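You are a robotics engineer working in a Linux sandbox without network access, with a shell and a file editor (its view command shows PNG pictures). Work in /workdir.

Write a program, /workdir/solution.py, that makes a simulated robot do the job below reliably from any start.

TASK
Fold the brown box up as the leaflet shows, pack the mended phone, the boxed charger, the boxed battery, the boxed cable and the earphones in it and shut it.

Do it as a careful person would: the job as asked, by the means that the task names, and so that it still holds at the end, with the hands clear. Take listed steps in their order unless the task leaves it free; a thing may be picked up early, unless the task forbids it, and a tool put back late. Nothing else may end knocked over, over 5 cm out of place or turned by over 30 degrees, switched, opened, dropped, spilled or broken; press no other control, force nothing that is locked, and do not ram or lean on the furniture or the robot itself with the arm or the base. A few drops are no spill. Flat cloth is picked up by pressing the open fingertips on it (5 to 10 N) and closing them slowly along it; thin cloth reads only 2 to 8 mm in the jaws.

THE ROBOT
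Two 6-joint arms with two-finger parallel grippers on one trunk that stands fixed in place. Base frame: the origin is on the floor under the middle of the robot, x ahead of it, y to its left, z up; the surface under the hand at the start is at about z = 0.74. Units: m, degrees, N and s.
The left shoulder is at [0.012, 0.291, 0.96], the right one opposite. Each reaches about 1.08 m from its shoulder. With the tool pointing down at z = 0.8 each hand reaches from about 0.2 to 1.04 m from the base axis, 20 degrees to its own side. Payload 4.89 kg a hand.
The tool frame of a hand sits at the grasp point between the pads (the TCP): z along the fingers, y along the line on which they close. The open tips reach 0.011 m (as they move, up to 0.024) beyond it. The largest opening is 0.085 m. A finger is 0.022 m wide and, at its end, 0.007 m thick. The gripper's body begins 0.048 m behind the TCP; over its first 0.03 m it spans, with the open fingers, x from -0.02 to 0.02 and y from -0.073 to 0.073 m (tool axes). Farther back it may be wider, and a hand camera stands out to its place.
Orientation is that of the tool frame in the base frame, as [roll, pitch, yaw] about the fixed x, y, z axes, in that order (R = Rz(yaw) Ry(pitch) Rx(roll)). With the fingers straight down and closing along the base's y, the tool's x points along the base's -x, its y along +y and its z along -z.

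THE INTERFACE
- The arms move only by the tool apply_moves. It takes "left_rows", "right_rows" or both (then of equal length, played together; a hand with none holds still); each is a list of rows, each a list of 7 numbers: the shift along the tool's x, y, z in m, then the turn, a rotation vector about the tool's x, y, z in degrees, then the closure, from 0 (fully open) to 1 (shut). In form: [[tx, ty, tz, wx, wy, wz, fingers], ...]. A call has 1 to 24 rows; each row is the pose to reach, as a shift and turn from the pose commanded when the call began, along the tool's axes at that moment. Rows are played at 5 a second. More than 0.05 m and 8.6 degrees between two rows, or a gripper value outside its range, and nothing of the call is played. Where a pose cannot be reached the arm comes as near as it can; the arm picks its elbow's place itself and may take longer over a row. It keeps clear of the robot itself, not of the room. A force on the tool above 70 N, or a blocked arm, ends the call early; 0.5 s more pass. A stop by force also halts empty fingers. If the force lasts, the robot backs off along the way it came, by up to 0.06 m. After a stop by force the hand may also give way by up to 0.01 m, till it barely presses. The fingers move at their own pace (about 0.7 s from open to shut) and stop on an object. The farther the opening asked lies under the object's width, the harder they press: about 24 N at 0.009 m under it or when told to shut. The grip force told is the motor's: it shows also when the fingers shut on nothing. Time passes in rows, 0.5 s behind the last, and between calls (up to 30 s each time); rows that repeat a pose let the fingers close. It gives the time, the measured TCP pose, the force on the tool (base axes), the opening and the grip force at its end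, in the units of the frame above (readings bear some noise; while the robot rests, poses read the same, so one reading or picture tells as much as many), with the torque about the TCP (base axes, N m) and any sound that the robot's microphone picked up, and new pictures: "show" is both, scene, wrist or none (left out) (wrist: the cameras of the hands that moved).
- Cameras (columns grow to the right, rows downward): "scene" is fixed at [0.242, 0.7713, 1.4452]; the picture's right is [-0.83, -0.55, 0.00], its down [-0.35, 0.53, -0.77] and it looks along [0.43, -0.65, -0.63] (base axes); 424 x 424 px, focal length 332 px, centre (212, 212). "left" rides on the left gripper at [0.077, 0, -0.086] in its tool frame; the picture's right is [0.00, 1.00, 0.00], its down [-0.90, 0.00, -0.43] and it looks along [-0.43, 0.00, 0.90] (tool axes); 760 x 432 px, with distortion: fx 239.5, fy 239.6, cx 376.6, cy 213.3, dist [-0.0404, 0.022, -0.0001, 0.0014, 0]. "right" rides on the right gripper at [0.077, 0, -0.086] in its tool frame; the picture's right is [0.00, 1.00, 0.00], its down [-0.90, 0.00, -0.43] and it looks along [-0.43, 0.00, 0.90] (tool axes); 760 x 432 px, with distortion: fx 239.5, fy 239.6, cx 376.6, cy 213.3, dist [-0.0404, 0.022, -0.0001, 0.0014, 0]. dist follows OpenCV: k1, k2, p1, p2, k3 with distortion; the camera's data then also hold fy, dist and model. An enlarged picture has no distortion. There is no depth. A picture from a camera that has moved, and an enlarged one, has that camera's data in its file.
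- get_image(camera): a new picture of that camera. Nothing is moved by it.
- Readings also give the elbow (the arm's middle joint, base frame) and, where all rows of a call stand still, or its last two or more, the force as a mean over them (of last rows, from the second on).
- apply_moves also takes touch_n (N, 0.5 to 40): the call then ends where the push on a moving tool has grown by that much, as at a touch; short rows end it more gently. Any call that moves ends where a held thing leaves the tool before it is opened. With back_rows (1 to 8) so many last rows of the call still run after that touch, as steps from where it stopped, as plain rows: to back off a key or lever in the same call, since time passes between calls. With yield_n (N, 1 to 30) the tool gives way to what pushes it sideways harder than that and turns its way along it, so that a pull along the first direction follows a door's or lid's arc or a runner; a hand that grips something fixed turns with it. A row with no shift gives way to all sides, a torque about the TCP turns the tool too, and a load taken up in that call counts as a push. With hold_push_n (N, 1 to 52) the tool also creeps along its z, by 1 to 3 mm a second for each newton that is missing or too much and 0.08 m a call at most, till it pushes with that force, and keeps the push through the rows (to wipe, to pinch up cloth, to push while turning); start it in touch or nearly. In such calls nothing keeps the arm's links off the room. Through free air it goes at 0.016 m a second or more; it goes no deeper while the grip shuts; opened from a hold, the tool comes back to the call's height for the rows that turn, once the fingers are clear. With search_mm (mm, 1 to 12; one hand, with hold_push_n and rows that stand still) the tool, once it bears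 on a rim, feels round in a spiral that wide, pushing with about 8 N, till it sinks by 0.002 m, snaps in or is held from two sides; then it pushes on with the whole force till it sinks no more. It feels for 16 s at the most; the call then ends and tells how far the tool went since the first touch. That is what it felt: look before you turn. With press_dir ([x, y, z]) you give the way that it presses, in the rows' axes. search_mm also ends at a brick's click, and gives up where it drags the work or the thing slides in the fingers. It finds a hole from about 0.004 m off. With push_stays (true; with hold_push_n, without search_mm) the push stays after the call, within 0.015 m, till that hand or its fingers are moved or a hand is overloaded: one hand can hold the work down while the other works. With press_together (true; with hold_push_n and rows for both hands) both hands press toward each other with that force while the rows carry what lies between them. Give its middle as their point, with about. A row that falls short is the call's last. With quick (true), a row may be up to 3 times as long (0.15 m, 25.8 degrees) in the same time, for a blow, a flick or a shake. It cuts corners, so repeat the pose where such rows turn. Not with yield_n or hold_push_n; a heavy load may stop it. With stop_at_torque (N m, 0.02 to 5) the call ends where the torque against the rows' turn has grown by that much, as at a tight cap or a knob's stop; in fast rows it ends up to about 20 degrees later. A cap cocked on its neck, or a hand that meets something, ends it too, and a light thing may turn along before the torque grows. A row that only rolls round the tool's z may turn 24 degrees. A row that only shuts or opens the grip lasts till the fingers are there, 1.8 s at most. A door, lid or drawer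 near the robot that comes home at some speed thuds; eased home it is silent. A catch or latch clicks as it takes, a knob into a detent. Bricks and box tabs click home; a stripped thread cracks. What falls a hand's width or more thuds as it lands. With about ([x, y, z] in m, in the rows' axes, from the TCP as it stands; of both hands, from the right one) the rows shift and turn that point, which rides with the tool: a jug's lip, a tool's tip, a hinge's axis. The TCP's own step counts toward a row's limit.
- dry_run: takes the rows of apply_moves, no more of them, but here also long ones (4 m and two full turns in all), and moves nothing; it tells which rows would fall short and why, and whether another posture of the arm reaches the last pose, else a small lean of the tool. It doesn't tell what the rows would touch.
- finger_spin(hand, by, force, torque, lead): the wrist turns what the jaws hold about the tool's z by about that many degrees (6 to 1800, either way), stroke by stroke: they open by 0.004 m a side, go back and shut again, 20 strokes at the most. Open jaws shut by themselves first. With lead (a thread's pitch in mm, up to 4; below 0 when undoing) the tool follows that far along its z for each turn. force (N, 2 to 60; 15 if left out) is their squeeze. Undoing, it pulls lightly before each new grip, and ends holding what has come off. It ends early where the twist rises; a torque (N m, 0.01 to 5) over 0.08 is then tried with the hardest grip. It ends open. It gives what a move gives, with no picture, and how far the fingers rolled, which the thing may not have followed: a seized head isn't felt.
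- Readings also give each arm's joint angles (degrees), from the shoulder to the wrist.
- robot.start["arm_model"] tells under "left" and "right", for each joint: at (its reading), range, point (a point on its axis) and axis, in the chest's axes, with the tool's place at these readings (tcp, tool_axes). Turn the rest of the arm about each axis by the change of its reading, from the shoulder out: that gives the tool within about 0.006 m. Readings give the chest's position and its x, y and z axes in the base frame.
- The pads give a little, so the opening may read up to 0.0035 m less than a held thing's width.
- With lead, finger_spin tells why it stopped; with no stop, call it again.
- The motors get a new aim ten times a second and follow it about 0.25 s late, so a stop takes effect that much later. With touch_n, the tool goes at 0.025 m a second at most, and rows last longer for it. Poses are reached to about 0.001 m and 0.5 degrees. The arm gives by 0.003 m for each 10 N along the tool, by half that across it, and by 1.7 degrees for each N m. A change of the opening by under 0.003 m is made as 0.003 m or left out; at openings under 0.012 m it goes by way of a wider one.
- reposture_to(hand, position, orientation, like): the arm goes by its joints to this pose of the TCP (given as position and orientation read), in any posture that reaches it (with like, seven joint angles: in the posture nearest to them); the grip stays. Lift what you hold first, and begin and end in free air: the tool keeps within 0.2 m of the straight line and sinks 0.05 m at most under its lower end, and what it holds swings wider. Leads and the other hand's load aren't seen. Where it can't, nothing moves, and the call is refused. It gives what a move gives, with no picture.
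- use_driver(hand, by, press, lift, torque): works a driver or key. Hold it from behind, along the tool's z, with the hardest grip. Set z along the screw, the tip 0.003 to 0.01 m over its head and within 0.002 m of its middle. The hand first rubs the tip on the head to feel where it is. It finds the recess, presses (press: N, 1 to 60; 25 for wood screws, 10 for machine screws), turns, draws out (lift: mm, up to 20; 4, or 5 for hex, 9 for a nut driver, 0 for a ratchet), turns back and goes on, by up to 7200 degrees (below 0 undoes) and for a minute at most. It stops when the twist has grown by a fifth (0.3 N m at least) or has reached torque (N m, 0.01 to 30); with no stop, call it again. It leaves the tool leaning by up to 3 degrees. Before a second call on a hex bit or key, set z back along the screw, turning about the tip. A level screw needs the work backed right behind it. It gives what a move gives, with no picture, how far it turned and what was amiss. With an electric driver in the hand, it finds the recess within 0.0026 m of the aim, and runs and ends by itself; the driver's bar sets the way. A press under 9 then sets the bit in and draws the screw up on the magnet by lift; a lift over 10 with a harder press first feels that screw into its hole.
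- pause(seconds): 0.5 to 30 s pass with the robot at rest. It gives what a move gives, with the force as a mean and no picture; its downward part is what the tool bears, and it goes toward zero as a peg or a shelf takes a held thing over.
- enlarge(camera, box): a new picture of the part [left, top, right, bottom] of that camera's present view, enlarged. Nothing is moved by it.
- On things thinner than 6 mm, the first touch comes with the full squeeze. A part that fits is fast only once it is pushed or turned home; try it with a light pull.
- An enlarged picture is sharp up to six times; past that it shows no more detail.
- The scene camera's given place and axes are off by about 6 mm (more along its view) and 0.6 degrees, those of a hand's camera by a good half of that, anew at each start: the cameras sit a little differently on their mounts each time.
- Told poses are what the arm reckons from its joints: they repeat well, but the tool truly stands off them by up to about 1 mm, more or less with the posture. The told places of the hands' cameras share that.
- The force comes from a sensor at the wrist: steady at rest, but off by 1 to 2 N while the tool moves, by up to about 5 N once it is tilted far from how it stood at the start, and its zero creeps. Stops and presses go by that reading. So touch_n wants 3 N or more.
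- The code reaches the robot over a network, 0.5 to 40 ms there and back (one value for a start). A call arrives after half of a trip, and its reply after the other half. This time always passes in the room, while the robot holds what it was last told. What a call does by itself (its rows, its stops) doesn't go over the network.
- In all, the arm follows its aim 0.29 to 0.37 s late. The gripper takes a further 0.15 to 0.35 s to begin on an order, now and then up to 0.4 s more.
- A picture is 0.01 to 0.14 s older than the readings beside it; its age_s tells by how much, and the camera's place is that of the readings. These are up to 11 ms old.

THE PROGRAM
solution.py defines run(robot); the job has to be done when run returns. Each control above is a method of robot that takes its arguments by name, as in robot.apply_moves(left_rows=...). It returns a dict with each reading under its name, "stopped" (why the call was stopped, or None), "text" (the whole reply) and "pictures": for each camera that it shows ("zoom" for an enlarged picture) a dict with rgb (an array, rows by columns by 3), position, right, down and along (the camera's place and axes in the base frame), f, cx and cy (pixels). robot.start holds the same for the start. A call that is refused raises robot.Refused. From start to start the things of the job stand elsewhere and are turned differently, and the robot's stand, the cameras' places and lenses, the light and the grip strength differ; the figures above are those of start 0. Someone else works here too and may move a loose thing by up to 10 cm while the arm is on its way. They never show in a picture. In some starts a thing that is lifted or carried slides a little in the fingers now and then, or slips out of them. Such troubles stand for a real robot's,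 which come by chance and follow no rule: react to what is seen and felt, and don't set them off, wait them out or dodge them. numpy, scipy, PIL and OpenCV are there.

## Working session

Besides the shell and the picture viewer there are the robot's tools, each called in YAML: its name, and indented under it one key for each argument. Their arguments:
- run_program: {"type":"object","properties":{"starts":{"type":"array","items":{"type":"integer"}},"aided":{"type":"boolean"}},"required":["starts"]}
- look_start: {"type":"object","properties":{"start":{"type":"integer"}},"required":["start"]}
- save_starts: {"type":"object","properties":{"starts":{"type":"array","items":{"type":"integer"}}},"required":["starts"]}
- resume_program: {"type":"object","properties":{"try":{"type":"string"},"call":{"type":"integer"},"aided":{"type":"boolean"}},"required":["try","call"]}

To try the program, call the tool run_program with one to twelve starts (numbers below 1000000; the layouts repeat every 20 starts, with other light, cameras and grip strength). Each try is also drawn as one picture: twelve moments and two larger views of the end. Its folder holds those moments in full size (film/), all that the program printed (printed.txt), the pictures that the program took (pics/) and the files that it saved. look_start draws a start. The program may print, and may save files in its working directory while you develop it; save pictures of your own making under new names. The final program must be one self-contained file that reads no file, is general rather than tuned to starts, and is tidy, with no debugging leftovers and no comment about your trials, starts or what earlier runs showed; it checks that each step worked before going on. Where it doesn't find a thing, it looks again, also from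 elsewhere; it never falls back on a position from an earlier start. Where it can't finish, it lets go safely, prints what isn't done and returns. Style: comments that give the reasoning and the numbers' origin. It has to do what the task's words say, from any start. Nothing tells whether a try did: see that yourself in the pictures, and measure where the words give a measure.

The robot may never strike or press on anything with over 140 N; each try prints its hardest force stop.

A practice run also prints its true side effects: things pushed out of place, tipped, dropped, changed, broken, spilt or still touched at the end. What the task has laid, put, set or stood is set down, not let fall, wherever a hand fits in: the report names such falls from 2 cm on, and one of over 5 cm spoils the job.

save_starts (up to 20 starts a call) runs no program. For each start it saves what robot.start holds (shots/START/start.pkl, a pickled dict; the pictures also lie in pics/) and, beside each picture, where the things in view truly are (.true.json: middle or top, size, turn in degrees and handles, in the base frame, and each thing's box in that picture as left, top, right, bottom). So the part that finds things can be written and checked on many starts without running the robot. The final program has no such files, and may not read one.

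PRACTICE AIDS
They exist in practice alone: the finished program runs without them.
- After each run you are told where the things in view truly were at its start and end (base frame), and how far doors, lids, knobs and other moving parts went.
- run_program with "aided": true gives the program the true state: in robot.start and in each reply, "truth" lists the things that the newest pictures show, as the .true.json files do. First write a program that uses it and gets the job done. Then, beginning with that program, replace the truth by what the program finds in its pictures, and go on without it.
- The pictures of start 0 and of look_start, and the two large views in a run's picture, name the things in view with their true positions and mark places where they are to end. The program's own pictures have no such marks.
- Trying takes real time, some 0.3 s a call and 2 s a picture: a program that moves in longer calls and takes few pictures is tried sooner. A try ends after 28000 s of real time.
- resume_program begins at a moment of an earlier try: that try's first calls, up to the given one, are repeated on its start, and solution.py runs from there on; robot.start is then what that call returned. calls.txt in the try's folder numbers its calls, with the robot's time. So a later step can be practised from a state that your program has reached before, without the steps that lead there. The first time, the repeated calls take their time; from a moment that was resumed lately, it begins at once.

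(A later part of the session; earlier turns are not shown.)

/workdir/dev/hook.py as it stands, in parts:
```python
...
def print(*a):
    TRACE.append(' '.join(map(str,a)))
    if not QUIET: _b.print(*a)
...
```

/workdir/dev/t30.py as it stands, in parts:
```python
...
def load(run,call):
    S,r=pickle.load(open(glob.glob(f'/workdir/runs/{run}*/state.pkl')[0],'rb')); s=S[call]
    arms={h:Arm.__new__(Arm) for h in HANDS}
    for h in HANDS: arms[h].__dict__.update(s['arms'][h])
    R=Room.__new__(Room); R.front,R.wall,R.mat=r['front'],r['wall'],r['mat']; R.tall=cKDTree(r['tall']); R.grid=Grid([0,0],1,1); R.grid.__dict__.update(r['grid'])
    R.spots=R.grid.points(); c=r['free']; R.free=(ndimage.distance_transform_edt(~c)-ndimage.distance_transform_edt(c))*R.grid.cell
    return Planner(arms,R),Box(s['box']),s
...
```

```bash
cd /workdir && cat dev/hook.py dev/r3.py dev/tt.sh dev/res.py dev/mk.sh dev/ed.py dev/t30.py
```

```text
# ---- dev hook
import pickle, time as _t
LOG=[]; T={}
import builtins as _b
TRACE=[]; QUIET=True
def print(*a):
    TRACE.append(' '.join(map(str,a)))
    if not QUIET: _b.print(*a)
def true_box():
    b=T['brown box']; C=np.array(b['centre'][:2]); A=[];B=[]
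    for n,t in T.items():
        k={'left side':(0,111.5),'right side':(0,-111.5),'front wall':(-81.5,0),'back wall':(81.5,0)}.get(n[10:])
        if k and 'pivot' in t and t['stamp']==b['stamp']: A.append(k); B.append(t['pivot'][:2])
    A=np.array(A+[(0,0)])/1000; B=np.array(B+[C]); a=A-A.mean(0); c=B-B.mean(0)
    th=np.degrees(np.arctan2((a[:,0]*c[:,1]-a[:,1]*c[:,0]).sum(),(a*c).sum())) if len(A)>2 else b['yaw']+90
    C=B.mean(0)-turn(Z,th)[:2,:2]@A.mean(0); box=Box.flat(C[0],C[1],th)
    for n,t in T.items():
        k=n[10:].replace('lid wing','wing').replace('lid flap','flap')
        if 'now' in t and k in PANELS: box[k]=t['now']
    return box
_note,_view=Rig.note,Rig.view
CALLS=[0]; STATES={}
def note(self,reply):
    CALLS[0]+=reply is not self.robot.start
    if reply.get('pictures'):
        for t in reply.get('truth') or []: T[t['name']]=dict(t,stamp=len(LOG))
    if reply.get('stopped') and 'as was asked' not in reply['stopped']: print('   stop',reply['t'],reply['stopped'][:70])
    for l in reply.get('text','').splitlines():
        if 'short' in l and 'stopped' not in l: print('   TEXT',l[:200])
    if reply.get('heard'): print('   heard',reply['t'],reply['heard'])
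    return _note(self,reply)
def view(self,camera,picture=None):
    if picture is None: picture=self.note(self.robot.get_image(camera=camera))['pictures'][camera]
    elif not T: note(self,self.robot.start)
    p=dict(picture); p['rgb']=cv2.imencode('.png',np.ascontiguousarray(p['rgb']))[1].tobytes()
    import traceback
    LOG.append(dict(camera=camera,picture=p,at={h:tuple(a) for h,a in self.at.items()},truth=dict(T),t=self.readings['t'],mounts={k:v.copy() for k,v in self.mounts.items()},
        box=dict(JOB[0].box),by=[f.name for f in traceback.extract_stack()[-6:-1]]))
    return _view(self,camera,picture)
Rig.note,Rig.view=note,view
JOB=[]; _init=Job.__init__
def init(self,robot): _init(self,robot); JOB.append(self)
Job.__init__=init
def short(n): return ''.join(w[0] for w in n.split())
def report(job,tag,keys=()):
    s=f"{job.rig.readings['t']:.0f} {tag}"
    if 'brown box' in T:
        tb=true_box(); b=job.box
        s+=f" err={np.round(tb.local(b.world([0,0,0]))[:2],1).tolist()},{wrap(b['yaw']-tb['yaw']):.1f} "+' '.join(f"{short(k)}={b[k]:.0f}/{tb[k]:.0f}" for k in PANELS if k in keys or abs(b[k]-tb[k])>6)
    else: s+=' '+' '.join(f"{short(k)}={job.box[k]:.0f}" for k in keys)
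    print(s)
def mark(job):
    r=job.rig
    STATES[CALLS[0]]=dict(box=dict(job.box),mounts={k:v.copy() for k,v in r.mounts.items()},at={h:tuple(a) for h,a in r.at.items()},adrift=set(r.adrift),pinned=job.pinned,seen_by=job.seen_by,T=dict(T),
        left=[[s.name for s in st] for st in job.stages],arms={h:dict(a.__dict__) for h,a in r.arms.items()},things={k:tuple(v) for k,v in job.things.items()})
    return f'#{CALLS[0]}'
def save():
    open('trace.txt','w').write('\n'.join(TRACE)+'\n')
    if QUIET and TRACE: _b.print(TRACE[-1])
    pickle.dump(CALLLOG,open('calls.pkl','wb')); pickle.dump(LOG,open('log.pkl','wb')); R=JOB[0].planner.room
    if isinstance(R,Room): pickle.dump((STATES,dict(front=R.front,wall=R.wall,mat=R.mat,free=R.free<0,tall=R.tall.data.astype('f4'),grid=R.grid.__dict__)),open('state.pkl','wb'))
def restore(robot,blob,call):
    import zlib,base64
    s,r=pickle.loads(zlib.decompress(base64.b85decode(blob))); CALLS[0]=call
    robot.start.setdefault('arm_model',{h:{'point':[[0,0,0]]} for h in HANDS}); robot.start.setdefault('chest position',[0,0,0])
    job=Job(robot); rig=job.rig; T.update(s['T'])
    for h in HANDS: rig.arms[h].__dict__.update(s['arms'][h]); rig.at[h]=Pose(*s['at'][h])
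    rig.mounts.update(s['mounts']); rig.adrift=s['adrift']; job.box=Box(s['box']); job.pinned=s['pinned']; job.seen_by=s['seen_by']
    job.stages=[x for x in ([q for q in st if any(q.name in l for l in s.get('left',[]))] for st in job.stages) if x]
    if s['things']: job.things={k:Thing(*v) for k,v in s['things'].items()}
    R=job.planner.room=Room.__new__(Room); R.front,R.wall,R.mat=r['front'],r['wall'],r['mat']; R.tall=cKDTree(r['tall']); R.grid=Grid([0,0],1,1); R.grid.__dict__.update(r['grid'])
    R.spots=R.grid.points(); c=r['free']; R.free=(ndimage.distance_transform_edt(~c)-ndimage.distance_transform_edt(c))*R.grid.cell
    return job
_inspect,_attempt,_reloc,_survey=Job.inspect,Job.attempt,Job.relocate,Job.survey
def inspect(self,hand,step,before=None):
    _inspect(self,hand,step,before)
    if before or VERBOSE: report(self,f"  {'after' if before else 'before'} {hand[0]}",step.creases if before else ())
def attempt(self,step,plan):
    print(f"{self.rig.readings['t']:.0f} {mark(self)} {step.name} by {plan.hand} score {plan.score*1000:.0f} v{[i for i,v in enumerate(step.variants) if v is plan.variant][0]} skew {step.askew(plan.variant,plan.pin[0]):.2f} pin {plan.pin[0]} {np.degrees(np.arccos(-plan.pin[1][2,2])):.0f}"); _attempt(self,step,plan)
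def relocate(self,steps,later):
    b=self.box; t=_t.process_time(); _reloc(self,steps,later); report(self,f"relocated {np.round(1000*(self.box.world([68,0,0])-b.world([68,0,0])))[:2]} {self.box['yaw']-b['yaw']:.0f} cpu {_t.process_time()-t:.0f}")
def survey(self):
    _survey(self); R=self.planner.room; report(self,f"survey front {R.front[0][:2].round(2)} {R.front[1]:.3f} wall {R.wall[1]:.3f} tall {R.tall.n}")
Job.inspect,Job.attempt,Job.relocate,Job.survey=inspect,attempt,relocate,survey
VERBOSE=0
_pick,_place,_spot=Job.pick,Job.place,Job.spot
def pick(self,name,plan):
    print(f"{self.rig.readings['t']:.0f} {mark(self)} {name} {plan.hand} {plan.hold} {plan.spare} t{plan.tilt} {plan.slot} score {plan.score*1000:.0f}"); _pick(self,name,plan)
    print(f"   w {self.rig.width(plan.hand):.1f} g {self.rig.readings[plan.hand+'_grip_force']:.0f}")
def spot(self,view,near,reach,names,*a):
    seen=_spot(self,view,near,reach,names,*a)
    print('   spot',' '.join(f"{n.split()[-1][:3]}:"+('-' if n not in seen else f"{1000*np.linalg.norm(self.things[n].foot[:2]-T[n]['centre'][:2]):.0f}/{wrap(self.things[n].yaw-T[n]['yaw']):.0f}" if n in T else 'y') for n in names)); return seen
Job.pick,Job.spot=pick,spot
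def resume(robot,cams=('scene','left','right')):
    job=Job(robot)
    for c in cams: job.rig.view(c)
    for t in T.values(): t['stamp']=0
    job.box=true_box(); return job
def say(job,hand,tag,keys=(),pic=True):
    rig=job.rig
    if pic: rig.view(hand)
    tb=true_box(); m=rig.measured(hand); tip=job.box.local(m.p+m.R[:,2]*tip_length(m.w)/1000)
    print(tag,'tip',tip.round(1),'F',(rig.force(hand)@job.box.axes).round(1),f'w{rig.width(hand):.1f}',' '.join(f'{short(k)}={tb[k]:.1f}' for k in keys))
def padsay(job,h,out,K):
    rig=job.rig; box=job.box
    def s(tag):
        rig.view(h); tb=true_box(); m=rig.measured(h); sg=np.sign(m.R[:,1]@(box.axes@out))
        tip=box.local(m.p+m.R@[0,sg*m.w/2000,tip_length(m.w)/1000])
        print(tag,'pad',tip.round(1),'F',(rig.force(h)@box.axes).round(1),f'w{rig.width(h):.1f} g{rig.readings[h+"_grip_force"]:.0f}',' '.join(f'{short(k)}={tb[k]:.1f}' for k in K),'box',box.local(tb.world([0,0,0]))[:2].round(1),f"{tb['yaw']-box['yaw']:.1f}")
    return s
_play=Rig.play; CALLLOG=[]
def play(self,paths,step=0.04,rest=0,**o):
    before=dict(self.at); r=_play(self,paths,step,rest,**o)
    CALLLOG.append((CALLS[0],self.readings['t'],{h:tuple(p[-1]) for h,p in paths.items()},o,r,{h:tuple(self.measured(h)) for h in HANDS},self.readings['text']))
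    for h in paths:
        m=self.measured(h); j=self.readings[h+'_joint angles']
        if r and 'fell short' in r: print(f"   SHORT#{CALLS[0]} {h[0]} n{len(paths[h])} F{np.linalg.norm(self.force(h)):.0f} j{j}")
        if abs(abs(j[6])-abs(self.arms[h].roll(m.p,m.R)))>4: print(f"   POSTURE#{CALLS[0]} {h[0]} roll {self.arms[h].roll(m.p,m.R):.0f} j{j}")
    return r
Rig.play=play
def main(job):
    todo = [('finding the box', job.survey), ('folding it', job.fold), ('packing it', job.pack), ('shutting it', job.shut)]
    todo=todo[FROM:]; setbacks = 0
    while todo and setbacks < 3:
        try:
            print(todo[0][0],mark(job)); todo[0][1]()
            del todo[0]
        except Failed as trouble:
            print(f'{todo[0][0]}: {trouble}')
            setbacks += 1
        job.withdraw()
    print('Not done: ' + ', '.join(name for name, _ in todo) if todo else 'The box is folded, packed and shut.')
FROM=0
def run(robot):
    global FROM
    if 'BLOB' in globals():
        job=restore(robot,BLOB,CALL); FROM=globals().get('STAGE') or (1 if job.stages else 2)
    else: job=Job(robot)
    try: main(job)
    finally: save()
#!/bin/sh
# compact traces
for d in /workdir/runs/$1*; do echo "== $d"; python3 - "$d/trace.txt" <<'P'
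import sys,re
out=''
for l in open(sys.argv[1]):
    l=l.rstrip()
    if re.match(r'   (spot|w |heard)',l) and not (len(sys.argv)>2): 
        if 'heard' in l and 'click' not in l: out+=' HEARD'+l[8:60]
        continue
    l=l.replace('np.int64','').replace('stopped in ','').replace('the held thing left the tool; the','LEFT').replace(' score ',' s').replace(' skew 0.00','').replace('the force on the tool passed its limit','FORCE')
    if l.startswith('   '): out+=' '+l.strip()[:110]
    elif '  after' in l: out+=' ->'+l.split('after')[1][2:]
    else: out+='\n'+l[:170]
print(out)
P
done
# usage: res.py RUN CALL runfile  -> builds solution.py that restores the job's state of that moment
import sys,pickle,zlib,base64,subprocess
run,call,f=sys.argv[1],int(sys.argv[2]),sys.argv[3:] or ['dev/r3.py']
import glob
S,r=pickle.load(open(glob.glob(f'/workdir/runs/{run}*/state.pkl')[0],'rb'))
if call not in S: sys.exit(f'no such mark {list(S)}')
blob=base64.b85encode(zlib.compress(pickle.dumps((S[call],r)),9))
open('/workdir/dev/_blob.py','w').write(f'BLOB={blob!r}\nCALL={call}\n')
subprocess.run(['/workdir/dev/mk.sh','dev/_blob.py',*f])
#!/bin/sh
cd /workdir; cat src/[a-y]_*.py dev/hook.py "$@" > solution.py; python3 -m py_compile solution.py
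def sub(f,a,b):
    s=open(f).read()
    if s.count(a)!=1: print('!! SUB',f,repr(a[:70]),s.count(a)); return
    open(f,'w').write(s.replace(a,b))
def between(f,a,b,new):
    s=open(f).read(); i=s.find(a); j=len(s) if b is None else s.find(b,i)
    if i<0 or j<0: print('!! BETWEEN',f,repr(a[:70]),i,j); return
    open(f,'w').write(s[:i]+new+s[j:])
A,B,C,D,E,F,G,H,I,J,K=['/workdir/src/'+n+'.py' for n in 'a_head b_arm c_card d_view e_room f_things g_rig h_steps i_plan j_x k_job'.split()]
exec(open('/workdir/dev/core.py').read())
def load(run,call):
    S,r=pickle.load(open(glob.glob(f'/workdir/runs/{run}*/state.pkl')[0],'rb')); s=S[call]
    arms={h:Arm.__new__(Arm) for h in HANDS}
    for h in HANDS: arms[h].__dict__.update(s['arms'][h])
    R=Room.__new__(Room); R.front,R.wall,R.mat=r['front'],r['wall'],r['mat']; R.tall=cKDTree(r['tall']); R.grid=Grid([0,0],1,1); R.grid.__dict__.update(r['grid'])
    R.spots=R.grid.points(); c=r['free']; R.free=(ndimage.distance_transform_edt(~c)-ndimage.distance_transform_edt(c))*R.grid.cell
    return Planner(arms,R),Box(s['box']),s
if __name__=='__main__':
    P,box,s=load('069_start10',259)
    st=BackWall(); plan=P.plan(st,box); print(plan)
    pin=P.arms[OTHER[plan.hand]].hull([pinning(box,plan.pin)])[0][0]
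    def g(pose,tag):
        b=P.arms[plan.hand].hull([pose])[0][0]; d=np.linalg.norm(b[:,None]-pin[None],axis=-1)-Arm.RADII[:,None]-Arm.RADII[None]
        print(tag,round(d.min()*1000),np.unravel_index(d.argmin(),d.shape))
    for k in st.keys(box,plan.variant): g(k,'key')
    for a in np.linspace((2,3),(90,3),16): g(st.pinch(box,plan.variant,a),a)
```

```bash
cd /workdir && cat src/e_room.py && dev/tt.sh 074_start18 && dev/tt.sh 074_start7 && cat dev/core.py
```

```text
# ---------------------------------------------------------------------------------------------- seeing the room

MAT = np.array([0.218, 0.278])   # the mat that the things lie on, m
MAT_TOP = TABLE + 0.006


def tall_points(first, second):
    """Points of whatever stands well above the bench (leaflet, tools), from two views that differ by a shift."""
    grey = [cv2.normalize(np.log(view.light), None, 0, 255, cv2.NORM_MINMAX, cv2.CV_8U) for view in (first, second)]
    a = cv2.goodFeaturesToTrack(grey[0], 900, 0.01, 5, mask=1 - cv2.dilate(first.hidden, np.ones((9, 9), np.uint8)))
    if a is None:
        return np.zeros((0, 3))
    eyes = first.place[0], second.place[0]
    guess = second.project(eyes[0] + 0.5 * first.rays(a[:, 0])).astype(np.float32)[:, None]
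    flow = dict(winSize=(15, 15), maxLevel=3, flags=cv2.OPTFLOW_USE_INITIAL_FLOW)
    b, there, _ = cv2.calcOpticalFlowPyrLK(grey[0], grey[1], a, guess.copy(), **flow)
    again, back, _ = cv2.calcOpticalFlowPyrLK(grey[1], grey[0], b, b - guess + a, **flow)
    a, b = a[:, 0], b[:, 0]
    one, two = first.rays(a), second.rays(b)
    normal = np.cross(one, two)
    depth = (np.cross(eyes[1] - eyes[0], two) * normal).sum(1) / ((normal ** 2).sum(1) + 1e-12)
    points = eyes[0] + depth[:, None] * one
    keep = ((there & back)[:, 0] > 0) & (np.linalg.norm(again[:, 0] - a, axis=1) < 0.5)
    keep &= np.linalg.norm(second.project(points) - b, axis=1) < 0.7
    keep &= np.isfinite(second.read(second.light, b)) & (depth > 0.2) & (depth < 0.9)
    return points[keep & (points[:, 2] > TABLE + 0.045)]


class Bench:
    """The room as far as it is known before the first look round: a bare bench."""

    def gap(self, balls, clutter=True):
        """For each pose's hull the narrowest gap to the room."""
        return (balls[..., 2] - TABLE - Arm.RADII)[..., Arm.ALL_BUT_TIPS].min(-1)


class Room(Bench):
    """The bench's front edge, the wall at its end, the mat and all that stands about."""

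    def __init__(self, views, pairs, box):
        self.grid = grid = Grid(box.world([60, 0, 0]), 0.95, 0.004)
        self.spots = grid.points()
        light = np.array([view.from_above(np.log(view.light), grid) for view in views])
        self.front = self.find_front(light, box)
        depth = self.depth(self.spots)
        bench = (depth > 0.015) & (depth < 0.72)
        far = np.linalg.norm(self.spots - box.world([68, 0, 0]), axis=-1)

        def common(layers, percentile):
            """What most views see in each cell, each taken against its own reading of the bare bench."""
            near = [layer[bench & (far < 0.6) & np.isfinite(layer)] for layer in layers]
            return self.agreed(np.array([layer - np.percentile(values, percentile)
                                         for layer, values in zip(layers, near) if len(values)]), 0.5)

        light = common(light, 50)
        brown = common([view.from_above(view.brown, grid) for view in views], 30)
        self.mat = self.find_mat((light < -0.6) & bench)
        self.wall = self.find_wall(light, brown, bench, box)

        # Flat clutter: the mat, and beyond the blank whatever is brown (the tools' leather tray).
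        clutter = cv2.morphologyEx(((brown > 0.25) & bench & (far > 0.4)).astype(np.uint8),
                                   cv2.MORPH_OPEN, np.ones((5, 5), np.uint8))
        fill(clutter, grid.cells(self.mat))
        self.free = (ndimage.distance_transform_edt(1 - clutter) - ndimage.distance_transform_edt(clutter)) * grid.cell

        points = np.vstack([tall_points(*pair) for pair in pairs])
        points = points[(self.depth(points) > 0) & (points @ self.wall[0] > self.wall[1] + 0.05)]
        if len(points):
            points = points[cKDTree(points).query_ball_point(points, 0.05, return_length=True) >= 4]
        # What is seen up there stands on something, and may go on above the picture: the leaflet is 0.35 m high.
        tops = np.where(points[:, 2] > TABLE + 0.12, TABLE + 0.36, points[:, 2] + 0.02)
        self.tall = cKDTree([[x, y, z] for (x, y, _), top in zip(points, tops) for z in np.arange(TABLE, top, 0.03)]
                            + [[0, 0, -1]])

    @staticmethod
    def agreed(layers, share):
        """Per cell the value that this share of the views that see it stay under."""
        rank = (share * np.maximum(np.isfinite(layers).sum(0) - 1, 0)).astype(int)
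        return np.nan_to_num(np.take_along_axis(np.sort(layers, 0), rank[None], 0)[0])

    def find_front(self, light, box):
        """The normal and offset of the line with the most edge along it that passes between robot and blank."""
        # Only edges that lie in the bench's plane fall on the same cell from every viewpoint.
        slopes = np.array([np.gradient(cv2.GaussianBlur(layer, (7, 7), 1.2))[::-1] for layer in light])
        edge = np.minimum(self.agreed(np.hypot(slopes[:, 0], slopes[:, 1]), 0.25) / 0.04, 1)
        blank = cv2.dilate(silhouette(box, self.grid.cells, edge.shape), np.ones((7, 7), np.uint8))
        use = (edge > 0.125) & (np.isfinite(light).sum(0) >= 2) & (blank == 0)
        across = unit(np.nansum(np.clip(slopes, -0.05, 0.05), 0)[:, use].T + 1e-9)
        offsets = np.arange(1000) * self.grid.cell - 2
        lines = []
        for normal in map(heading, np.arange(-75, 75.1, 0.5)):
            bins = np.round((self.spots[use] @ normal + 2) / self.grid.cell).astype(int)
            votes = ndimage.gaussian_filter1d(np.bincount(bins, (across @ normal[:2]) ** 8 * edge[use], 1000), 1)
            behind = box.world([0, 0, 0]) @ normal - offsets
            votes = (votes - ndimage.median_filter(votes, 21)) * ((offsets > 0.15) & (behind > 0.04) & (behind < 0.45))
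            lines.append((votes.max(), normal, offsets[votes.argmax()]))
        return max(lines, key=lambda line: line[0])[1:]

    def find_wall(self, light, brown, bench, box):
        """The wall stands square to the front edge beyond the mat. Its foot is a dark line, and it is bluer."""
        normal = np.cross(Z, self.front[0])
        normal *= np.sign(normal @ (box.world([0, 0, 0]) - self.mat.mean(0)))
        first = (self.mat @ normal).min() + 0.016
        bins = np.round((first - self.spots @ normal) / self.grid.cell).astype(int) * bench
        light, brown = (np.array([np.median(layer[bins == k]) if (bins == k).any() else 0 for k in range(1, 100)])
                        for layer in (light, brown))
        k = np.arange(6, 93)
        score = np.minimum(light[k - 6], light[k + 6]) - light[k] + 2 * (brown[k - 2] - brown[k + 2])
        return normal, first - (k[score.argmax()] + 1) * self.grid.cell

    def find_mat(self, dark):
        """The corners of the mat: the dark rectangle on the bench."""
        patch = Grid([0, 0], 0.22, self.grid.cell)
        found = []
        for angle in range(0, 180, 2):
            corners = np.array([[-1, -1, 0], [1, -1, 0], [1, 1, 0], [-1, 1, 0]]) * [*MAT / 2, 0] @ turn(Z, angle).T
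            shape = np.zeros((patch.size, patch.size), np.float32)
            fill(shape, patch.cells(corners * 1.2), -1)
            fill(shape, patch.cells(corners))
            _, score, _, cell = cv2.minMaxLoc(cv2.matchTemplate(dark.astype(np.float32), shape, cv2.TM_CCORR))
            found.append((score, corners + self.spots[cell[1] + patch.size // 2, cell[0] + patch.size // 2]))
        return max(found, key=lambda entry: entry[0])[1]

    def keep_clear(self, point, radius):
        self.free = np.minimum(self.free, np.linalg.norm((self.spots - point)[..., :2], axis=-1) - radius)

    def depth(self, points):
        """How far points lie in from the bench's front edge."""
        return points @ self.front[0] - self.front[1]

    def upright_gap(self, points):
        """The way to the wall or to anything tall. The wall is found to 1 cm; a sheet's margins bear no marks."""
        tall = self.tall.query(points, distance_upper_bound=0.2)[0]
        return np.minimum(points @ self.wall[0] - self.wall[1] - 0.008, np.minimum(tall, 0.2) - 0.03)

    def clutter_gap(self, points):
        """The way to the flat clutter, taken to be 3 cm high all over for the things that lie on it."""
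        beside, above = self.grid.read(self.free, points), points[..., 2] - TABLE - 0.03
        return np.where(above > 0, np.hypot(np.maximum(beside, 0), above), beside)

    def gap(self, balls, clutter=True):
        gap = self.upright_gap(balls)
        if clutter:
            gap = np.minimum(gap, self.clutter_gap(balls))
        return np.minimum((gap - Arm.RADII).min(-1), super().gap(balls))

    def box_gap(self, box):
        """By how much the box lies clear of everything, with the base wholly on the bench."""
        rim = box.rim()[::2]
        base = box.world([[u, v, 0] for u in (-83, 83) for v in (-113, 113)])
        return min(self.upright_gap(rim).min(), self.grid.read(self.free, rim).min(), self.depth(base).min() - 0.01)


== /workdir/runs/074_start18

finding the box #0
60 survey front [1. 0.] 0.484 wall -0.588 tall 2040 err=[-0.8, -1.3],0.5
folding it #31
60 #31 left side by left s30 v0 skew 0.11 pin (-35, -70) 25 lifted 11.5 shift -2.8
left side: the left side caught on something -> err=[1.8, 0.1],-0.2 ls=75/73 lfe=-7/-7 lbe=-7/-7
118 #53 right side by right s29 v1 skew 0.11 pin (-35, 70) 25 lifted 11.3 shift -2.8
right side: the right side caught on something -> err=[-0.2, -0.3],0.3 rs=79/78 rfe=-7/-7 rbe=-7/-7
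170 #75 left side by left s28 v2 skew 0.11 pin (0, -70) 25
left side: the left side caught on something -> err=[2.1, 0.2],-0.1 ls=80/78 lfe=-11/-10 lbe=-11/-10
215 #91 right side by right s27 v3 skew 0.11 pin (0, 70) 25
right side: the right side caught on something -> err=[-0.3, -0.5],0.1 rs=83/82 rfe=-9/-9 rbe=-9/-9
259 #108 left side by left s20 v4 skew 0.26 pin (-35, -70) 25
left side: the left side caught on something -> err=[2.3, -0.0],-0.2 ls=82/81 lfe=-11/-11 lbe=-12/-11 rfe=-31/-9 rbe=-31/-9
299 #125 left ears by left s30 v0 pin (0, -70) 25
left ears: the left hand was stopped: the arm fell short of its pose -> err=[2.0, 0.3],-0.2 ls=82/81 lfe=-11/-11 lbe=-12/-11 rfe=-31/-9 rbe=-31/-9
313 #130 right ears by right s30 v0 pin (-35, 70) 25 -> err=[0.3, -1.4],-0.1 rs=84/83 rfe=84/84 rbe=83/-9
383 #154 left ears by left s29 v1 pin (-35, -70) 25 -> err=[1.9, -0.3],-0.0 ls=82/81 lfe=84/85 lbe=86/82
491 relocated [ 59. -39.] -10 cpu 2 err=[2.0, 0.7],0.1
491 #192 front wall by right s23 v0 skew 0.28 pin (35, 70) 25 lifted 15.0 shift -4.6 held 5.6 -> err=[-0.1, -1.7],0.5 fw=48/52 wt=44/24 iw=7/23
549 #214 inner wall by left s30 v0 pin (58, -40) 25 stop 594.3 row 3 (left hand): LEFT comman stop 595.9 row 5 (left hand): LEFT comman stop 597.6 row 5 (left hand): LEFT comman stop 599.2 row 4 (left hand): LEFT comman -> err=[-8.7, 6.2],0.2 fw=61/47 wt=73/33 iw=90/70 ls=90/81 rs=90/83
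634 #254 inner wall by right s28 v2 pin (35, 40) 25
inner wall: there is no free way for the right hand -> err=[-0.2, -0.5],0.4 fw=43/47 wt=54/33 iw=49/70 ls=90/81 rs=90/83
650 #261 inner wall by right s27 v3 pin (35, 40) 25 stop 693.6 row 4 (right hand): LEFT comma -> err=[-0.3, -4.8],1.0 fw=44/48 wt=49/33 iw=87/72 ls=90/81 rs=90/83
729 #298 inner wall by left s26 v4 pin (35, -40) 25
inner wall: the box has been moved -> err=[2.5, 0.8],0.1 fw=45/48 wt=43/33 iw=63/72 ls=90/81 rs=90/83
768 #315 inner wall by left s26 v1 pin (58, 40) 38 stop 811.8 row 4 (left hand): LEFT comman -> err=[1.9, 1.6],-0.1 fw=47/48 wt=48/33 iw=80/72 ls=90/81 rs=90/83
folding it: the inner wall would not fold
folding it #358
860 #358 inner wall by left s19 v2 pin (35, 40) 50 stop 893.8 row 4 (left hand): LEFT comman -> err=[-0.1, 4.9],-0.5 fw=47/49 wt=60/33 iw=86/73 ls=90/81 rs=90/83
923 #391 inner wall by left s22 v3 pin (35, 40) 50
inner wall: the tabs stuck short of their slots
folding it: there is no free way for the right hand
folding it #411
966 #411 inner wall by right s18 v1 pin (35, 40) 38
inner wall: the tabs stuck short of their slots -> err=[-0.6, -0.7],0.2 fw=47/52 wt=50/20 iw=45/73 ls=90/80 rs=90/81
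1019 #438 inner wall by left s18 v5 pin (58, 40) 38 stop 1051.7 row 3 (left hand): FORCE a
inner wall: the left hand was stopped: row 3 (left hand): FORCE at 74 N (the readings are from after the stop); the commanded pose is now the measured one
folding it: there is no free way for the right hand
the left hand was stopped: the arm fell short of its pose
Not done: folding it, packing it, shutting it
== /workdir/runs/074_start7

finding the box #0
60 survey front [0.71 0.71] 0.536 wall -0.739 tall 1711 err=[0.1, -1.1],0.2
folding it #32
60 #32 left side by left s30 v0 skew 0.11 pin (-35, -70) 25 lifted 11.0 shift -0.6
left side: the left side caught on something -> err=[1.5, -1.7],0.0 ls=75/74 lfe=-8/-7 lbe=-7/-7
118 #54 left side by left s28 v2 skew 0.11 pin (0, -70) 25
left side: the left hand was stopped: the arm fell short of its pose -> err=[1.5, -1.9],0.0 ls=75/74 lfe=-8/-7 lbe=-7/-7
136 #60 right side by right s20 v3 pin (-35, 70) 25 lifted 11.3 shift -3.8
right side: the right side caught on something -> err=[0.6, -1.6],-0.3 rs=79/79 rfe=-8/-8 rbe=-6/-8
198 #82 left side by left s20 v4 skew 0.26 pin (-35, -70) 25
left side: there is no free way for the right hand
folding it: the right hand was stopped: the arm fell short of its pose
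folding it #84
209 #84 left side by left s20 v4 skew 0.26 pin (-35, -70) 25
left side: there is no free way for the right hand -> err=[2.2, -2.0],0.0 ls=74/74 lfe=-8/-7 lbe=-8/-7
218 #88 left side by left s12 v0 skew 0.11 pin (-35, -70) 38
left side: there is no free way for the right hand -> err=[1.7, -2.0],0.0 ls=74/74 lfe=-8/-7 lbe=-8/-7
235 #94 right side by left s11 v5 skew 0.26 pin (-35, 70) 38
right side: there is no free way for the right hand -> err=[1.6, -1.4],0.2 rs=78/79 rfe=-7/-8 rbe=-7/-8
247 #99 left side by left s8 v4 skew 0.26 pin (-35, -70) 25
left side: there is no free way for the right hand -> err=[1.8, -1.7],0.1 ls=75/74 lfe=-7/-7 lbe=-7/-7
262 #105 left side by left s8 v2 skew 0.11 pin (0, -70) 25
left side: the left side caught on something -> err=[1.6, -1.4],-0.1 ls=80/78 lfe=-10/-10 lbe=-11/-10
309 #122 right side by left s8 v1 skew 0.11 pin (-35, 70) 50
right side: there is no free way for the right hand -> err=[1.6, -0.8],0.0 lfe=-31/-10 lbe=-31/-10 rs=77/78 rfe=-8/-8 rbe=-7/-8
321 #127 right side by right s1 v2 pin (-35, 70) 25 held 10.5 -> err=[0.3, -1.4],-0.1 lfe=-31/-10 lbe=-31/-10 rs=90/90 rfe=-34/-35 rbe=-33/-35
366 #143 left ears by left s30 v0 pin (-35, -40) 25 stop 372.2 row 10 (right hand): FORCE TEXT left hand out of reach, approached as far as the arm can: row 10 (row 10: the arm would meet the other ar
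left ears: the left hand was stopped: row 10 (right hand): FORCE at 91 N (the readings are from after the stop) (hand on the other arm); the commanded pose is now the mea
folding it: the right hand was stopped: the arm fell short of its pose
folding it #147
379 #147 left ears by left s30 v0 pin (-35, -40) 25 TEXT right hand out of reach, approached as far as the arm can: row 19 (row 19: the arm would meet the other a
left ears: the right hand was stopped: the arm fell short of its pose -> err=[1.7, -2.1],0.0 ls=79/78 lfe=-11/-10 lbe=-11/-10
400 #155 left ears by left s28 v2 pin (35, -70) 25
left ears: there is no free way for the right hand -> err=[1.9, -2.0],-0.0 ls=79/78 lfe=-10/-10 lbe=-12/-10
417 #161 left ears by left s22 v1 pin (0, -40) 25 -> err=[1.4, -1.8],-0.1 ls=80/79 lfe=84/83 lbe=83/82
554 relocated [ 20. -43.] 40 cpu 23 err=[-0.3, -2.2],0.2
554 #198 right ears by left s9 v0 pin (0, 40) 38 -> err=[0.1, -1.9],0.2 rs=90/90 rfe=91/90 rbe=88/86
674 relocated [22. 20.] -49 cpu 2 err=[2.0, -0.7],0.3
699 relocated [ 1. -1.] -10 cpu 3 err=[2.5, -0.6],-0.2
699 #246 front wall by left s17 v1 skew 0.14 pin (35, -40) 38 lifted 13.8 shift -2.7 held 4.0 -> err=[3.0, -0.4],-0.1 fw=51/51 wt=41/41 iw=5/4
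768 #271 inner wall by left s30 v0 pin (35, -40) 38 -> err=[2.7, -1.7],0.3 fw=89/89 wt=86/91 iw=111/88
880 relocated [-102.   23.] -50 cpu 36 err=[2.2, 1.2],0.1 iw=98/88
880 #305 left wing by left s30 v0 skew 0.04 pin (192, -70) 25
left wing: the left hand finds no place to look from -> err=[2.2, -0.8],0.3 iw=98/88 lw=4/0
909 #316 left wing by left s29 v1 skew 0.04 pin (232, -70) 25 lifted 10.4 shift 0.4 held 6.0 -> err=[1.9, 0.6],-0.1 iw=98/88 lw=57/59
970 #338 right wing by right s15 v0 skew 0.04 pin (192, 70) 25 lifted 12.7 shift -4.8 held 4.8 -> err=[0.9, 0.1],-0.2 iw=98/88 rw=59/60
1038 #361 flap by left s9 v2 skew 0.22 pin (160, -70) 38
flap: there is no free way for the right hand -> err=[2.2, -0.4],0.2 iw=98/88 f=-0/0
1055 #368 flap by left s1 v0 skew 0.18 pin (160, -40) 38
flap: the left hand finds no place to look from -> err=[2.2, -0.5],0.2 iw=98/88 f=-1/0
1084 #379 flap by left s0 v3 skew 0.22 pin (160, -70) 38
flap: there is no free way for the right hand -> err=[2.2, -0.4],0.2 iw=98/88 f=-1/0
1094 #384 flap by left s-1 v1 skew 0.18 pin (160, -40) 38
flap: there is no free way for the right hand -> err=[2.6, -0.4],0.1 iw=98/88 f=-2/0
1104 #389 flap by left s-10 v0 skew 0.18 pin (160, -40) 38 lifted 11.3 shift -5.8 held 3.2 -> err=[1.6, -0.4],0.3 iw=98/88 f=104/103 rw=59/48
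folding it: there is no free way for the right hand
there is no free way for the right hand
Not done: folding it, packing it, shutting it
import os,glob,pickle,json,time,sys
from PIL import Image
for f in sorted(glob.glob('/workdir/src/[a-y]_*.py')): exec(compile(open(f).read(),f,'exec'))
np.set_printoptions(precision=4,suppress=True,linewidth=200)
def start(s): return pickle.load(open(f'/workdir/shots/{s}/start.pkl','rb'))
def truth(s):
    T={}
    for c in ['scene','left','right']:
        for t in json.load(open(f'/workdir/shots/{s}/pics/000_{c}.true.json'))['things']: T.setdefault(t['name'],t)
    return T
def truebox(T):
    b=T['brown box']; C=np.array(b['centre'][:2]); A=[];B=[]
    for n,t in T.items():
        k={'left side':(0,111.5),'right side':(0,-111.5),'front wall':(-81.5,0),'back wall':(81.5,0)}.get(n[10:])
        if k and 'pivot' in t: A.append(k); B.append(t['pivot'][:2])
    A=np.array(A+[(0,0)])/1000; B=np.array(B+[C]); a=A-A.mean(0); c=B-B.mean(0)
    th=np.degrees(np.arctan2((a[:,0]*c[:,1]-a[:,1]*c[:,0]).sum(),(a*c).sum())) if len(A)>2 else b['yaw']+90
    C=B.mean(0)-turn(Z,th)[:2,:2]@A.mean(0)
    box=Box.flat(C[0],C[1],th)
    for n,t in T.items():
        k=n[10:].replace('lid wing','wing').replace('lid flap','flap')
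        if 'now' in t and k in PANELS: box[k]=t['now']
    return box
def overlay(view,box,scale=1):
    im=view.rgb.copy(); im[view.hidden>0]//=2; im[...,2][view.hidden>0]+=60
    im=cv2.resize(im,None,fx=scale,fy=scale,interpolation=cv2.INTER_CUBIC)
    _,_,px,n=outline_points(view,box); off=find_edges(view,px,n,2)
    for p,o in zip(px,off): cv2.circle(im,tuple(np.round((p+.5)*scale-.5).astype(int)),1,(0,255,0) if abs(o)<1.2 else (255,0,0),-1)
    return im
def loadviews(path,s):
    D=pickle.load(open(path,'rb')); m={c:np.zeros(6) for c in('left','right','scene')}; S=start(s%20); arms={h:Arm(S,h) for h in HANDS}; V=[]
    for c,p,at in D:
        v=View(p,c,m)
        for h in HANDS:
            sh=slice(0,16) if h==c else slice(None); v.hide(arms[h].hull([Pose(*at[h])])[0][0][sh],Arm.RADII[sh])
        V.append(v)
    return V
def err(b,tb): return np.round([(b['x']-tb['x'])*1000,(b['y']-tb['y'])*1000,wrap(b['yaw']-tb['yaw'])],1)
def loadlog(path):
    L=pickle.load(open(path+'/log.pkl','rb')); s=int(path.split('start')[1].split('_')[0])%20; S=start(s); arms={h:Arm(S,h) for h in HANDS}
    m={k:v.copy() for k,v in L[-1]['mounts'].items()}
    for e in L:
        p=dict(e['picture']); p['rgb']=cv2.imdecode(np.frombuffer(p['rgb'],np.uint8),-1); c=e['camera']; v=View(p,c,m)
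        for h in HANDS:
            sh=slice(0,16) if h==c else slice(None); v.hide(arms[h].hull([Pose(*e['at'][h])])[0][0][sh],Arm.RADII[sh])
        e['view']=v; e['box']=Box(e['box'])
    return L,arms
class Fake:
    """kinematic stand-in for the robot: blank pictures, exact moves"""
TRUEROOM={0:(.39,-.59),2:(.43,-.62),3:(.336,-.59),4:(.336,-.71),5:(.44,-.60),6:(.29,-.68),8:(.34,-.68),9:(.336,-.70),10:(.385,-.655),11:(.44,-.64),12:(.43,-.62),13:(.435,-.56),14:(.335,-.65),15:(.385,-.62),16:(.488,-.56),17:(.39,-.62),18:(.488,-.59),19:(.34,-.55)}
def roomof(path):
    L,arms=loadlog(path); n=[i for i,e in enumerate(L) if e['by'][-1]=='survey' and e['camera']=='scene'][-1]
    V=[e['view'] for e in L[:n+1]]; pair=[e['view'] for e in L if 'look_beyond' in e['by']]; V=[v for v in V if v not in pair[1::2]]
    return Room(V,list(zip(pair[::2],pair[1::2])),L[n]['box']),L[n]['box'],arms
def rough(s):
    S=start(s)
    class Rb: start=S
    rig=Rig(Rb); b=truebox(truth(s)); import os
    V=loadviews(f'runs/044_start{s}/survey.pkl',s) if os.path.exists(f'runs/044_start{s}') else [rig.view(c,S['pictures'][c]) for c in ('left','right','scene')]
    R=Room(V,[(V[0],V[0])],b)
    if s in TRUEROOM: R.front=(X,TRUEROOM[s][0]); R.wall=(Y,TRUEROOM[s][1])
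    return R,b,rig.arms
def drawroom(R,V,boxes=(),scale=2):
    g=R.grid; im=np.dstack([R.agreed(np.array([v.from_above(v.rgb[...,k],g) for v in V]),0.5) for k in range(3)]).astype('u1')
    for n,d in (R.front,R.wall): im[abs(R.spots@n-d)<0.002]=(255,0,0)
    im[abs(R.free)<0.005]=(0,255,0)
    for p in R.tall.data[:-1]:
        c=np.round(g.cells(p)).astype(int)
        if (c>=0).all() and (c<g.size).all(): im[c[1],c[0]]=(255,0,255) if p[2]>TABLE+0.3 else (0,0,255)
    for b in boxes:
        for c in np.round(g.cells(b.rim())).astype(int): im[c[1],c[0]]=(255,255,0)
    return cv2.resize(np.ascontiguousarray(im.transpose(1,0,2)[::-1,::-1][90:370,40:430]),None,fx=scale,fy=scale,interpolation=cv2.INTER_NEAREST)
```

```bash
cd /workdir && ls runs/074_start18 && sed -n '118,131p' runs/074_start18/calls.txt | cut -c1-400; python3 - <<'P'
import pickle
import numpy as np
np.set_printoptions(precision=4,suppress=True,linewidth=200)
S,r=pickle.load(open('/workdir/runs/074_start18/state.pkl','rb'))
s=S[125]; print(s['at']); print(s['adrift'], s['pinned'] and s['pinned'][0])
s=S[130]; print(s['at'])
P
cat dev/s4.py; ls runs/075_start18; cat runs/075_start18/trace.txt | cut -c1-250
```

```text
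calls.txt
film
film.png
log.pkl
pics
printed.txt
solution.py
state.pkl
trace.txt
118 287.8 s apply_moves
119 289.8 s apply_moves
120 291.8 s apply_moves
121 295.0 s apply_moves
122 296.7 s apply_moves
123 296.7 s get_image
124 298.8 s apply_moves
125 298.8 s get_image
126 304.0 s apply_moves
127 308.1 s apply_moves
128 308.1 s get_image
129 313.4 s apply_moves
130 313.4 s get_image
131 320.4 s apply_moves
{'left': (array([0.6946, 0.1091, 0.8989]), array([[-0.4092, -0.8623, -0.2983],
       [-0.7926,  0.4979, -0.3521],
       [ 0.4521,  0.0923, -0.8872]]), 85.0), 'right': (array([ 0.4358, -0.2833,  1.0399]), array([[-0.9397, -0.342 , -0.    ],
       [-0.342 ,  0.9397, -0.    ],
       [ 0.    , -0.    , -1.    ]]), 85.0)}
set() None
{'left': (array([0.6946, 0.109 , 0.8989]), array([[-0.4092, -0.8623, -0.2983],
       [-0.7926,  0.4979, -0.3521],
       [ 0.4521,  0.0923, -0.8872]]), 85.0), 'right': (array([ 0.4358, -0.2833,  1.0399]), array([[-0.9397, -0.342 , -0.    ],
       [-0.342 ,  0.9397, -0.    ],
       [ 0.    , -0.    , -1.    ]]), 85.0)}
def run(robot):
    job=restore(robot,BLOB,CALL); am=robot.apply_moves; rig=job.rig
    class W:
        start=robot.start; Refused=robot.Refused; get_image=robot.get_image; pause=robot.pause
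        def apply_moves(self,**k):
            r=am(**k)
            for h in HANDS:
                if h+'_rows' in k:
                    row=k[h+'_rows'][-1]; a=rig.at[h]; goal=a.p+a.R@row[:3]
                    print(r['t'],h,len(k[h+'_rows']),[x for x in k if 'rows' not in x],'off',((np.array(r[h+'_position'])-goal)*1000).round(1),r[h+'_joint angles'],r[h+'_ft_force'])
            return r
    rig.robot=W()
    step=Ears(1); plan=job.planner.plan(step,job.box,job.pinned); print(plan.hand,plan.pin[0],job.pinned and job.pinned[0],rig.adrift)
    def stop(*a): raise Failed('fine')
    step.do=stop
    try: job.attempt(step,plan)
    except Failed as e: print(e)
    save()
calls.txt
film
film.png
pics
printed.txt
solution.pycat: runs/075_start18/trace.txt: No such file or directory
```

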